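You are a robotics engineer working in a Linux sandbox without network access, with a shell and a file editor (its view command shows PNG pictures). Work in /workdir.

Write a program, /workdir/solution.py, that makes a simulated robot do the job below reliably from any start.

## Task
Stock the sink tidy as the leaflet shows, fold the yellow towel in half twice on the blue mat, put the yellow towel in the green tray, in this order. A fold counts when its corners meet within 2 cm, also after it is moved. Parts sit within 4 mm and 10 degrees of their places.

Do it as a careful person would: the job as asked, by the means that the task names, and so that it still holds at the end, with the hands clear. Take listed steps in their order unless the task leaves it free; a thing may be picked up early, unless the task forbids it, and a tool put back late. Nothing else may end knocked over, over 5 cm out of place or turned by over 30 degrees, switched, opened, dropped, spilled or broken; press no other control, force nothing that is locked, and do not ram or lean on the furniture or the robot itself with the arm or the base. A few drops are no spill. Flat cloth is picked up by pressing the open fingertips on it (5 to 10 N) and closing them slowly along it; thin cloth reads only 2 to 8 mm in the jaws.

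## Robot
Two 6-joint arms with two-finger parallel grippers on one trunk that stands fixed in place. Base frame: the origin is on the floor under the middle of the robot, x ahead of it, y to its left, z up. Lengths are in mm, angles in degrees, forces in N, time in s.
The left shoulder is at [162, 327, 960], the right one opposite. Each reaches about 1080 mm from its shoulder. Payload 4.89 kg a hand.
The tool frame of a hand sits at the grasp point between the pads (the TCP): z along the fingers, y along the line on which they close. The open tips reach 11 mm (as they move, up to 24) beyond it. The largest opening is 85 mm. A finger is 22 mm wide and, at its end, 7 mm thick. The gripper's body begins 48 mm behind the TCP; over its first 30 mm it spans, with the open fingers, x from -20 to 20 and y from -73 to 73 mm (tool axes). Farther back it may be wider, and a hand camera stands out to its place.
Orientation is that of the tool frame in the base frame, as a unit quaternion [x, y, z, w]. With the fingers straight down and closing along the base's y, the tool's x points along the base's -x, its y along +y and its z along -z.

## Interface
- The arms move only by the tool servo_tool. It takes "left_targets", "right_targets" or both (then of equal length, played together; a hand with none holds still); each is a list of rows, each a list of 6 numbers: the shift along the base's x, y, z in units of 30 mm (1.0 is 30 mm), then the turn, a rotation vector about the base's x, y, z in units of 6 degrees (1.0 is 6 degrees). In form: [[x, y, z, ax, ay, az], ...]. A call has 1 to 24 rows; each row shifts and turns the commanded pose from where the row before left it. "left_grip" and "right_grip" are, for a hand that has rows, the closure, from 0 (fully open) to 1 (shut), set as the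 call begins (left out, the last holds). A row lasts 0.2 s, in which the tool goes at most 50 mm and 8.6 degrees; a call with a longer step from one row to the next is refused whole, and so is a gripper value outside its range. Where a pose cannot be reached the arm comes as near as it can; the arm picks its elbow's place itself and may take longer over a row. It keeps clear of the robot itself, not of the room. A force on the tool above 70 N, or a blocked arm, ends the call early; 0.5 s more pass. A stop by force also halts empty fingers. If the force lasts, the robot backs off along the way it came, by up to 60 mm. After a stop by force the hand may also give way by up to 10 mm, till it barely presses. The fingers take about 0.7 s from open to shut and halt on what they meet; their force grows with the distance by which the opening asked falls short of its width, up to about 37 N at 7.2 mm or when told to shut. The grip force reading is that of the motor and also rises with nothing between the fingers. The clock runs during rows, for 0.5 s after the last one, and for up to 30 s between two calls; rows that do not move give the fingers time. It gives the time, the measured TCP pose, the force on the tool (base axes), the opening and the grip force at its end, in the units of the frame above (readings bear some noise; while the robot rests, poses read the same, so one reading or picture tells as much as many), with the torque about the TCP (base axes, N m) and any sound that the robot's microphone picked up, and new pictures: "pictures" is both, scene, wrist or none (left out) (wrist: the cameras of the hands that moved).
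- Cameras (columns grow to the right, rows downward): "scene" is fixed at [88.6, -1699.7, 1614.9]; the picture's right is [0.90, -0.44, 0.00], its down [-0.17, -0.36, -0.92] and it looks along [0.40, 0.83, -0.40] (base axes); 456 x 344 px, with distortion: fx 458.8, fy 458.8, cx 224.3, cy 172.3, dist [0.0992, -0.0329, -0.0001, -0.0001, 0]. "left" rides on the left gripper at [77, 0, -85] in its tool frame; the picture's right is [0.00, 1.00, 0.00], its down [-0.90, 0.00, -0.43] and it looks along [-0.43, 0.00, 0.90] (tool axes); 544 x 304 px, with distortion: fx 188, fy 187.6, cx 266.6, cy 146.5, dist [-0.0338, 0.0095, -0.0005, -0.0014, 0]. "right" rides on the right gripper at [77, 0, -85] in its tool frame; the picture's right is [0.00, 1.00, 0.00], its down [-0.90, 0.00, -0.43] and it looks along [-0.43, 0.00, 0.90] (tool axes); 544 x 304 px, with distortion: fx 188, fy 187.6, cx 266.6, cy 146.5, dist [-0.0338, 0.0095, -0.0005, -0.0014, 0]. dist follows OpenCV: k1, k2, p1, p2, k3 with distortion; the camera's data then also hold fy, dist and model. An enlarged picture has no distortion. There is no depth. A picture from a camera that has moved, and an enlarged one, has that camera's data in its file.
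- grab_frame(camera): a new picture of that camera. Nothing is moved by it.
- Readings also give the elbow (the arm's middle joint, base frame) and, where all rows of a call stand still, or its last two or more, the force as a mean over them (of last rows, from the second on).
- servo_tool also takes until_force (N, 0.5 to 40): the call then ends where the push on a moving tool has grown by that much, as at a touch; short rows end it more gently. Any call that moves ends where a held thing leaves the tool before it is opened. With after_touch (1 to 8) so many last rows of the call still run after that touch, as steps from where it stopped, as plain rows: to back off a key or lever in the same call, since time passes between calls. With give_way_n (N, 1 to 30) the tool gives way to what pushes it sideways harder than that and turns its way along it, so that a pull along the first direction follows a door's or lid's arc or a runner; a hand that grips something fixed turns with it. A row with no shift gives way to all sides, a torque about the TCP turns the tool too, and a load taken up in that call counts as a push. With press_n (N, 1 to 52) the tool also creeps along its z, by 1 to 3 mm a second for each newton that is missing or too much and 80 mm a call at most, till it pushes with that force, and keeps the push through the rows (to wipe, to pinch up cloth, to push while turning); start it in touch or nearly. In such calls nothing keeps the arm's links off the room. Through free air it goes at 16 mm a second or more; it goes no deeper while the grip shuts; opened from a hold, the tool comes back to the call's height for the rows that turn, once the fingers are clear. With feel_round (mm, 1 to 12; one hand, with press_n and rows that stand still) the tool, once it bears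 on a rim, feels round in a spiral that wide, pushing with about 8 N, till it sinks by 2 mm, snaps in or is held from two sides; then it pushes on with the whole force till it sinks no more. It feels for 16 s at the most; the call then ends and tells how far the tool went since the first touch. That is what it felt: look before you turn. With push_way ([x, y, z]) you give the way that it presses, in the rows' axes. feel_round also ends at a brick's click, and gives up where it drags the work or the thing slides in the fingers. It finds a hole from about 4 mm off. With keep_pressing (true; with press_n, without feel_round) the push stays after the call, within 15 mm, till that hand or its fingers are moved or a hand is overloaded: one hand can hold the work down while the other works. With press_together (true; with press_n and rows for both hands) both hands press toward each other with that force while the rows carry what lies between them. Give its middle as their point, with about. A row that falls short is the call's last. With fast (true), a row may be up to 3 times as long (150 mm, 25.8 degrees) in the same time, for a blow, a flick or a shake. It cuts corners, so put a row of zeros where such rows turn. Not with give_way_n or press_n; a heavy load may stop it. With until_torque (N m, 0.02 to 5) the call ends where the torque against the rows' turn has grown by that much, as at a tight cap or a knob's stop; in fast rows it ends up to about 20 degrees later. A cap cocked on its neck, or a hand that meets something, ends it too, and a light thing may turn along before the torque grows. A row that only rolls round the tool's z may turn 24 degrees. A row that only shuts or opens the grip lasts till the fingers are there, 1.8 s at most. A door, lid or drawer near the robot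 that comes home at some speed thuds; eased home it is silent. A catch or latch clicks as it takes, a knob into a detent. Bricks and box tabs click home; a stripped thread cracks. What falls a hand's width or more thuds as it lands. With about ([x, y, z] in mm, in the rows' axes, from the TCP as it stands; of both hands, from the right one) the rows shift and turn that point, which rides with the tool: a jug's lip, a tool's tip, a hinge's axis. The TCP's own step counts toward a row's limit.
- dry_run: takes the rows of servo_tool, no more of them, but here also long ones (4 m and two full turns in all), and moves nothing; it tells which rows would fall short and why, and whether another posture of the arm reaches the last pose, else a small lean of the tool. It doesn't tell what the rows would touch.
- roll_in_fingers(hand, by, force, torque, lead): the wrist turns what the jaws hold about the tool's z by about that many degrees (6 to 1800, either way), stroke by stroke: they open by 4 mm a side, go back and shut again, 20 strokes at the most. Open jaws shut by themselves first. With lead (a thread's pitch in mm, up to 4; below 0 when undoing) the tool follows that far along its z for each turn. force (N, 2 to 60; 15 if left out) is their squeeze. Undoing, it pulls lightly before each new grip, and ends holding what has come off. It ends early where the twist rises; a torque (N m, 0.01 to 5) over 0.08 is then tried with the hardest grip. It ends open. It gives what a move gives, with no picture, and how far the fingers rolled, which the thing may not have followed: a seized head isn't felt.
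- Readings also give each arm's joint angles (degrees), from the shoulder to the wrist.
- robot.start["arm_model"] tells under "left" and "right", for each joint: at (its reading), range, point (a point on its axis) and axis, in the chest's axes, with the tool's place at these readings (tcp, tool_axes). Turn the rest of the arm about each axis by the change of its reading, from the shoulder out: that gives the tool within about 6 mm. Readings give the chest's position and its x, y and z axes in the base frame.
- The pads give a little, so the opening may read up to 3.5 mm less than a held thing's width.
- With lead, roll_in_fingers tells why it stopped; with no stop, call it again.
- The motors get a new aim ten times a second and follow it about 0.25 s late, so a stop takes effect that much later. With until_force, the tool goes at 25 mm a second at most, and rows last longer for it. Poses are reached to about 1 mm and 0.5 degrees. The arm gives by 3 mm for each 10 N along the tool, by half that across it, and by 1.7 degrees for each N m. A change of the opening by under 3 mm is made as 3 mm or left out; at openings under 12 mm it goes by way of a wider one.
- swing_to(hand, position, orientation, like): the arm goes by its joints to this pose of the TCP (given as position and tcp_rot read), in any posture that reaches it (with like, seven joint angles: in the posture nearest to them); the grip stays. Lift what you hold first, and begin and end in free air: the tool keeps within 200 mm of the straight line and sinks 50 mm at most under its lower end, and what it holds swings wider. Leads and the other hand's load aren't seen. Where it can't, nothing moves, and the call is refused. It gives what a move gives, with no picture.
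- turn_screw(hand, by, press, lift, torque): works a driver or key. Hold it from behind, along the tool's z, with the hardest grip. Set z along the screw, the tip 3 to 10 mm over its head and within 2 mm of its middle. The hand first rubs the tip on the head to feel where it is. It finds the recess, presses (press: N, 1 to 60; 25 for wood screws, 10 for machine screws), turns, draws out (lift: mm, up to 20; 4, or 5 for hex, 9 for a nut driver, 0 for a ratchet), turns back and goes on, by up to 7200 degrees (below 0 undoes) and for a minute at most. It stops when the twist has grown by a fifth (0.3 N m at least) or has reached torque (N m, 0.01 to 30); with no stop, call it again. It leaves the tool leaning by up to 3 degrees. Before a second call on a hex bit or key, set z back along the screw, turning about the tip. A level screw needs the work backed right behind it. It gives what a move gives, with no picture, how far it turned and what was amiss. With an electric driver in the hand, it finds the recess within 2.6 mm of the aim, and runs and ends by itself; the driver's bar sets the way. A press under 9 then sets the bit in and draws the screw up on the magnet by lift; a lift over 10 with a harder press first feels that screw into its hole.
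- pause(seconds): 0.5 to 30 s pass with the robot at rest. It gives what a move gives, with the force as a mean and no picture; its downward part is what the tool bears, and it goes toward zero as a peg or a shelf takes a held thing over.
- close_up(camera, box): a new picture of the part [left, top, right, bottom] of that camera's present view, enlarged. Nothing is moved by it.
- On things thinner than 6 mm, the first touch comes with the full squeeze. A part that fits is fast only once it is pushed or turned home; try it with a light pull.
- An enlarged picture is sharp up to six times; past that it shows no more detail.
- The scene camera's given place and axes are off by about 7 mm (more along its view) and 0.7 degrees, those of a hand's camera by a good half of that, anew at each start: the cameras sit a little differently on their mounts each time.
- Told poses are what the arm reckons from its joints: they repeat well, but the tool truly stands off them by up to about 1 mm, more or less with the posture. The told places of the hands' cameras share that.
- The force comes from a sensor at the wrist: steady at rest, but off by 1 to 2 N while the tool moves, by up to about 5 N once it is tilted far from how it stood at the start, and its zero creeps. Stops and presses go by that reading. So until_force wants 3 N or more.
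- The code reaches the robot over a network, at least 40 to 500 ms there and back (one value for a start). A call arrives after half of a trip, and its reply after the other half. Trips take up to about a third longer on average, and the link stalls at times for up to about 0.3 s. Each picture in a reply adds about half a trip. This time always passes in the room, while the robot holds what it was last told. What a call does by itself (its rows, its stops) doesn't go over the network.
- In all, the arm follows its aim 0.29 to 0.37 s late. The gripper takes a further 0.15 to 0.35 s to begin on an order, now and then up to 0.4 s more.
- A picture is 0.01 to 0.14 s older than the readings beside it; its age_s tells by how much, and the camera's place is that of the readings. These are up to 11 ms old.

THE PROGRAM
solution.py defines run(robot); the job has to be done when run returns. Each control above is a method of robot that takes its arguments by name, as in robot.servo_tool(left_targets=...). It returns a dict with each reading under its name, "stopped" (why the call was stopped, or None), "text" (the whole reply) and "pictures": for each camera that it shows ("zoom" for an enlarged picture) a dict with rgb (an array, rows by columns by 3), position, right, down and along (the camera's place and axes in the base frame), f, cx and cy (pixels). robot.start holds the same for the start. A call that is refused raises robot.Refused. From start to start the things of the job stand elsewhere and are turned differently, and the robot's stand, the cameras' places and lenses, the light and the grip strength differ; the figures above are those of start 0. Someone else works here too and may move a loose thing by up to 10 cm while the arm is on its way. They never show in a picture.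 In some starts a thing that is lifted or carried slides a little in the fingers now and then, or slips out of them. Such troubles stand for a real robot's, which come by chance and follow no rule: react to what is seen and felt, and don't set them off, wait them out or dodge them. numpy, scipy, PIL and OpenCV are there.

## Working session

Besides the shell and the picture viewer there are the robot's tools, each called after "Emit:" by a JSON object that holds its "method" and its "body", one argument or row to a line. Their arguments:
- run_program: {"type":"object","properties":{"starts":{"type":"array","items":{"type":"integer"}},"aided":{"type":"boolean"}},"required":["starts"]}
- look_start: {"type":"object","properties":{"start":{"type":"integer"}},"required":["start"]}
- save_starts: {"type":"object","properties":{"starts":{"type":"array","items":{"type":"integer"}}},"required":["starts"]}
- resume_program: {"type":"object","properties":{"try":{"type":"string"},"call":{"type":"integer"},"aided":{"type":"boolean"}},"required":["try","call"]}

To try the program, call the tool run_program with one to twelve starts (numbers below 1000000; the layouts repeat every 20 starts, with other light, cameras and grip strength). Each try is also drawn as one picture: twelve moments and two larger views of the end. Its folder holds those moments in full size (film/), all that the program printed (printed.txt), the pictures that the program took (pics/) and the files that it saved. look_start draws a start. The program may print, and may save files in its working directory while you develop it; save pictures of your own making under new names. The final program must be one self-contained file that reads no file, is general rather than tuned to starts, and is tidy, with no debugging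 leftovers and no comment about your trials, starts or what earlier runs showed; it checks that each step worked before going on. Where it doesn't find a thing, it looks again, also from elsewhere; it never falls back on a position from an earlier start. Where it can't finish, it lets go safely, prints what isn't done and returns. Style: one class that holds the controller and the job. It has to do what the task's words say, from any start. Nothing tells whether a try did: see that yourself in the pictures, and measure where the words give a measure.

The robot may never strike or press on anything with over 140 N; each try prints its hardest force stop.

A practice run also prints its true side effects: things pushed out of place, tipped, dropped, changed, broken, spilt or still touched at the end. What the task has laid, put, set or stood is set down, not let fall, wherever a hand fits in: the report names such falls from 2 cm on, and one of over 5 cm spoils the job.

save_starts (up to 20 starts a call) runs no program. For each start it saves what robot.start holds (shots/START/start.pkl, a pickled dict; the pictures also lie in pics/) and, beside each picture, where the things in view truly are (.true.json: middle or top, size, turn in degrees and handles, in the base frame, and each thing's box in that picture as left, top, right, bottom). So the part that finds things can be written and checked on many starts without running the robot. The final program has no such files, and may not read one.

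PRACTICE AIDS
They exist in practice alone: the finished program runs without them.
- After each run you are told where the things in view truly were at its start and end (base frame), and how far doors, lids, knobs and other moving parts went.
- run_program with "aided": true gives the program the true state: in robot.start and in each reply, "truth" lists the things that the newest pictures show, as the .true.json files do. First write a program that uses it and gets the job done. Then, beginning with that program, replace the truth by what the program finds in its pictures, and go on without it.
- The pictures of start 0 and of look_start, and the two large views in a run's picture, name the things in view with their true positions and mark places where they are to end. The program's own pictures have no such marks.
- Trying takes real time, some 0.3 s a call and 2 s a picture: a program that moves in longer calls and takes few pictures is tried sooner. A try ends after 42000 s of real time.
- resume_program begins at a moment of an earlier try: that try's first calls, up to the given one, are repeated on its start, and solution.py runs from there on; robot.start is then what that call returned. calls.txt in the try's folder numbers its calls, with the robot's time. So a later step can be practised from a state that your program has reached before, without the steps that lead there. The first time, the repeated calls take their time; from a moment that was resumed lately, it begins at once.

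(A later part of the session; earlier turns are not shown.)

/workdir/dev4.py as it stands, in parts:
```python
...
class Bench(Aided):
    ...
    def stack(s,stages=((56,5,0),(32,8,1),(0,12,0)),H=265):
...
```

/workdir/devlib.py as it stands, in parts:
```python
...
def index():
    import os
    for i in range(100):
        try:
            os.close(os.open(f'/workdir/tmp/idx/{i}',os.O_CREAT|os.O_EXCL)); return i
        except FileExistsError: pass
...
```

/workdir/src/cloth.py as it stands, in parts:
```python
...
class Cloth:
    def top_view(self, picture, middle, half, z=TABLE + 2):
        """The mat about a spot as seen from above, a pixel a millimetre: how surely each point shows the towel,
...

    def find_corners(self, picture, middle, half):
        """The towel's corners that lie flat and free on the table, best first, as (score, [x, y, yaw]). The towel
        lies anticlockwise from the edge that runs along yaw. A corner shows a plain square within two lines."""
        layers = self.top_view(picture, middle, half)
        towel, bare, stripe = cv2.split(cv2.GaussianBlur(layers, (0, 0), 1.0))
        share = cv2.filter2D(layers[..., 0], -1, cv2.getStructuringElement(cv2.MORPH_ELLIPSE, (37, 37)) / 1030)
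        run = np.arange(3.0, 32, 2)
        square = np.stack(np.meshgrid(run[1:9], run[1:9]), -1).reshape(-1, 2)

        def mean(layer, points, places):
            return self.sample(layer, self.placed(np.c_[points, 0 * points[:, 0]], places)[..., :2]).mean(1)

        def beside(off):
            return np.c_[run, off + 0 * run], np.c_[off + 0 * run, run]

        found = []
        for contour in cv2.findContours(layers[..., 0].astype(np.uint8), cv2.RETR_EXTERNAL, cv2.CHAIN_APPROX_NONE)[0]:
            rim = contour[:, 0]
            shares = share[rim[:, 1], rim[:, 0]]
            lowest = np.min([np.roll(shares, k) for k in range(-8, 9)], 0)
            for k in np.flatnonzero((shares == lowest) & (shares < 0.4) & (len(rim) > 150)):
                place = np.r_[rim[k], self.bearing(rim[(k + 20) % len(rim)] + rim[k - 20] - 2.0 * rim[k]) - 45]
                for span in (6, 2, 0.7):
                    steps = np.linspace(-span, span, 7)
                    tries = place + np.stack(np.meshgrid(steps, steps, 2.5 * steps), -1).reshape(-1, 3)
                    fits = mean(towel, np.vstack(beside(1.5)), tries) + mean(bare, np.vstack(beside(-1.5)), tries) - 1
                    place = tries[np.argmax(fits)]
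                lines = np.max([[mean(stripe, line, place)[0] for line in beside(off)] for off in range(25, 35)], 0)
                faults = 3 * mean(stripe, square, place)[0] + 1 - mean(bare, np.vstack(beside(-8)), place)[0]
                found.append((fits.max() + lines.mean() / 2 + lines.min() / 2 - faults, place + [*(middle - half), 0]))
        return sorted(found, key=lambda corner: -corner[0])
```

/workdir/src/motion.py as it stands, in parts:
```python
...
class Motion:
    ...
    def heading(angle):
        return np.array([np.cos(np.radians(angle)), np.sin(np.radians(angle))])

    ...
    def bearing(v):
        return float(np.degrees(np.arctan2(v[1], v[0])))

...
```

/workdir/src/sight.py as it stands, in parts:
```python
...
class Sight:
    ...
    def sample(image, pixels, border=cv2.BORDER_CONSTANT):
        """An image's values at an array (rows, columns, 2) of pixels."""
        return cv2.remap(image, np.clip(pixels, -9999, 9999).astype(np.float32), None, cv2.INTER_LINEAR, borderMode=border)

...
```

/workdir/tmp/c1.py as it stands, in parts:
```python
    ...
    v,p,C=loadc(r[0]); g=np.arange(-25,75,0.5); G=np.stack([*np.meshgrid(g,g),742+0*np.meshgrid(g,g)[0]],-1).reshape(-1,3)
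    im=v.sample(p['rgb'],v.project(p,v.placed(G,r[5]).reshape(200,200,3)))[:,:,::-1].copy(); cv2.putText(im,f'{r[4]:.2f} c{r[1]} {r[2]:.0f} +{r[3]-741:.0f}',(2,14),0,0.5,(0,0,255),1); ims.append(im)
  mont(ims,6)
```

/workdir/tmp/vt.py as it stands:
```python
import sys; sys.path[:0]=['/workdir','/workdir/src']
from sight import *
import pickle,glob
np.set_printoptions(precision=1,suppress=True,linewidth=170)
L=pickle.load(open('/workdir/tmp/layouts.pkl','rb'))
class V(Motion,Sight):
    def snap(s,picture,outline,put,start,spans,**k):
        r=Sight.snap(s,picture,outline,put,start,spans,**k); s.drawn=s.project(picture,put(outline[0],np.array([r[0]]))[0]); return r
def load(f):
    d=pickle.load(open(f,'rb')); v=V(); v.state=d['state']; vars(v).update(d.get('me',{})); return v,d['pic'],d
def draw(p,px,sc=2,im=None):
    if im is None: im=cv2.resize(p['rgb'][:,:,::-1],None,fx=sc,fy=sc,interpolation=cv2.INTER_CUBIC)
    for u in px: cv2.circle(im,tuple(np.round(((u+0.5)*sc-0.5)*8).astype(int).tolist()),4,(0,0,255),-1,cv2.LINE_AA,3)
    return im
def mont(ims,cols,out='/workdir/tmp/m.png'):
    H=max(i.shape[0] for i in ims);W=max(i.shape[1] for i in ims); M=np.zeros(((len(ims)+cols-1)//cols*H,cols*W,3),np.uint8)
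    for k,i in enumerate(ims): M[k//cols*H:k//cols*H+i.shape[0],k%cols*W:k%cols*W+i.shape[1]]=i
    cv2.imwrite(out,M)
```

View /workdir/tmp/m.png

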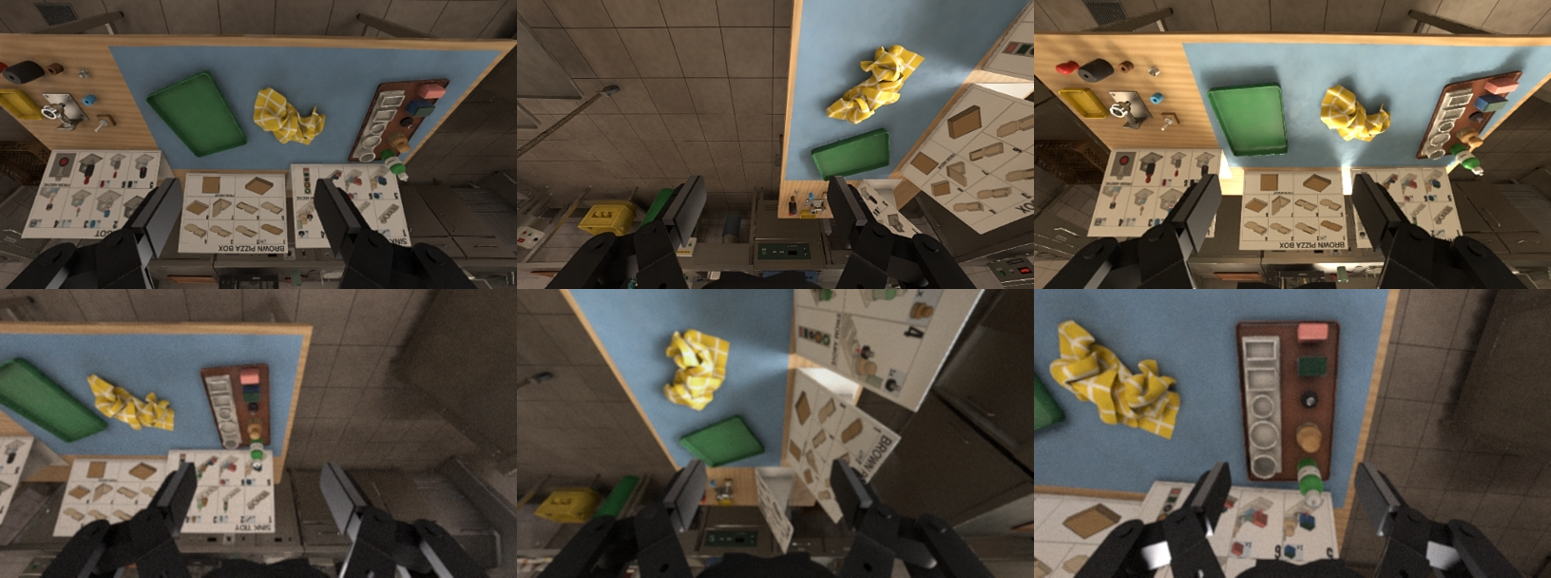

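```bash
cd /workdir
cp src/cloth.py tmp/cloth_old.py
python - <<'E'
import re
s=open('/workdir/src/cloth.py').read()
i=s.index('    def find_corners')
s=s[:i]+'''    def find_corners(self, picture, middle, half):
        """The towel's corners that lie flat and free on the table, best first, as (score, [x, y, first, second]):
        the towel lies anticlockwise from the first edge's bearing to the second's. A true corner is sharp and
        shows a plain square within two white lines."""
        layers = self.top_view(picture, middle, half)
        towel, bare, stripe = cv2.split(cv2.GaussianBlur(layers, (0, 0), 1.0))
        share = cv2.filter2D(layers[..., 0], -1, cv2.getStructuringElement(cv2.MORPH_ELLIPSE, (37, 37)) / 1030)
        run = np.arange(3.0, 32, 2)
        square = np.stack(np.meshgrid(run[1:9], run[1:9]), -1).reshape(-1, 2)

        def mean(layer, points, places):
            places = np.atleast_2d(places)
            edges = self.heading(places[:, 2:]).transpose(1, 2, 0)
            return self.sample(layer, places[:, None, :2] + np.asarray(points) @ edges).mean(1)

        def beside(off):
            return np.c_[run, off + 0 * run], np.c_[off + 0 * run, run]

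        found = []
        grid = np.stack(np.meshgrid(*[np.linspace(-1, 1, 5)] * 4), -1).reshape(-1, 4) * [1, 1, 2.5, 2.5]
        for contour in cv2.findContours(layers[..., 0].astype(np.uint8), cv2.RETR_EXTERNAL, cv2.CHAIN_APPROX_NONE)[0]:
            rim = contour[:, 0]
            shares = share[rim[:, 1], rim[:, 0]]
            lowest = np.min([np.roll(shares, k) for k in range(-8, 9)], 0)
            for k in np.flatnonzero((shares == lowest) & (shares < 0.4) & (len(rim) > 150)):
                inward = self.bearing(rim[(k + 20) % len(rim)] + rim[k - 20] - 2.0 * rim[k])
                place = np.r_[rim[k], inward - 43, inward + 43]
                for span in (5, 2.5, 1.2, 0.6):
                    tries = place + span * grid
                    fits = mean(towel, np.vstack(beside(1.5)), tries) + mean(bare, np.vstack(beside(-1.5)), tries) - 1
                    fits -= np.maximum(np.abs(tries[:, 3] - tries[:, 2] - 86) - 6, 0) / 80
                    place = tries[np.argmax(fits)]
                lines = np.max([[mean(stripe, line, place)[0] for line in beside(off)] for off in range(24, 37)], 0)
                faults = 3 * mean(stripe, square, place) + 1.5 - mean(bare, np.vstack(beside(-8)), place)
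                faults -= mean(towel, [(2, 2), (1.5, 4), (4, 1.5)], place) / 2
                found.append((fits.max() + lines.mean() / 2 + lines.min() / 2 - faults[0], place + [*(middle - half), 0, 0]))
        found.sort(key=lambda corner: -corner[0])
        return [(score, place) for k, (score, place) in enumerate(found)
                if all(np.linalg.norm((place - better)[:2]) > 10 for _, better in found[:k])]
'''
open('/workdir/src/cloth.py','w').write(s)
E
sed -i 's/v.placed(G,r\[5\])/v.placed(G,r[5][:3])/' tmp/c1.py; cd tmp && time python c1.py
```

```text
true trail [-0.37, 0.1, 0.34, 0.42, 0.47, 0.7, 0.72, 0.78, 1.05, 1.06, 1.07, 1.12, 1.16, 1.19, 1.19, 1.21, 1.22, 1.27, 1.4, 1.47, 1.51, 1.73]
true other [-0.39, -0.26, -0.02, 0.15, 0.28, 0.35, 0.37, 0.44, 0.45, 0.64, 0.66, 0.68, 0.68, 0.7, 0.78, 1.23, 1.29, 1.4, 1.47, 1.48, 1.48, 1.52, 1.53, 1.54, 1.56, 1.57, 1.59, 1.59, 1.6, 1.61, 1.62, 1.63, 1.63, 1.63, 1.63, 1.63, 1.64, 1.64, 1.64, 1.66, 1.66, 1.67, 1.67, 1.67, 1.67, 1.68, 1.68, 1.69, 1.7, 1.71]
s/015_start14/15_rgr 2 23 751.0 1.6
ns/015_start4/15_rgr 1 1 748.0 1.5
ns/015_start0/15_rgr 1 7 757.0 1.46
s/015_start11/15_rgr 1 3 755.0 1.45
022_start1/05_trail1 3 57 706.0 1.39
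022_start4/11_trail4 1 106 998.0 1.36
ns/015_start16/14_Wr 2 36 741.0 1.32
ns/015_start2/16_rgl 0 83 741.0 1.27
022_start1/13_trail5 3 57 750.0 1.24
022_start2/13_trail5 3 74 741.0 1.18
015_start2/07_traill 3 2 749.0 1.15
022_start4/13_trail5 3 22 748.0 1.11
s/015_start14/15_rgr 1 101 764.0 1.1
ns/015_start16/12_Wr 2 41 741.0 1.09
022_start4/13_trail5 3 54 748.0 1.08
ns/015_start4/15_rgr 2 39 748.0 1.08
real	0m54.775s
user	0m51.872s
sys	0m2.314s
```

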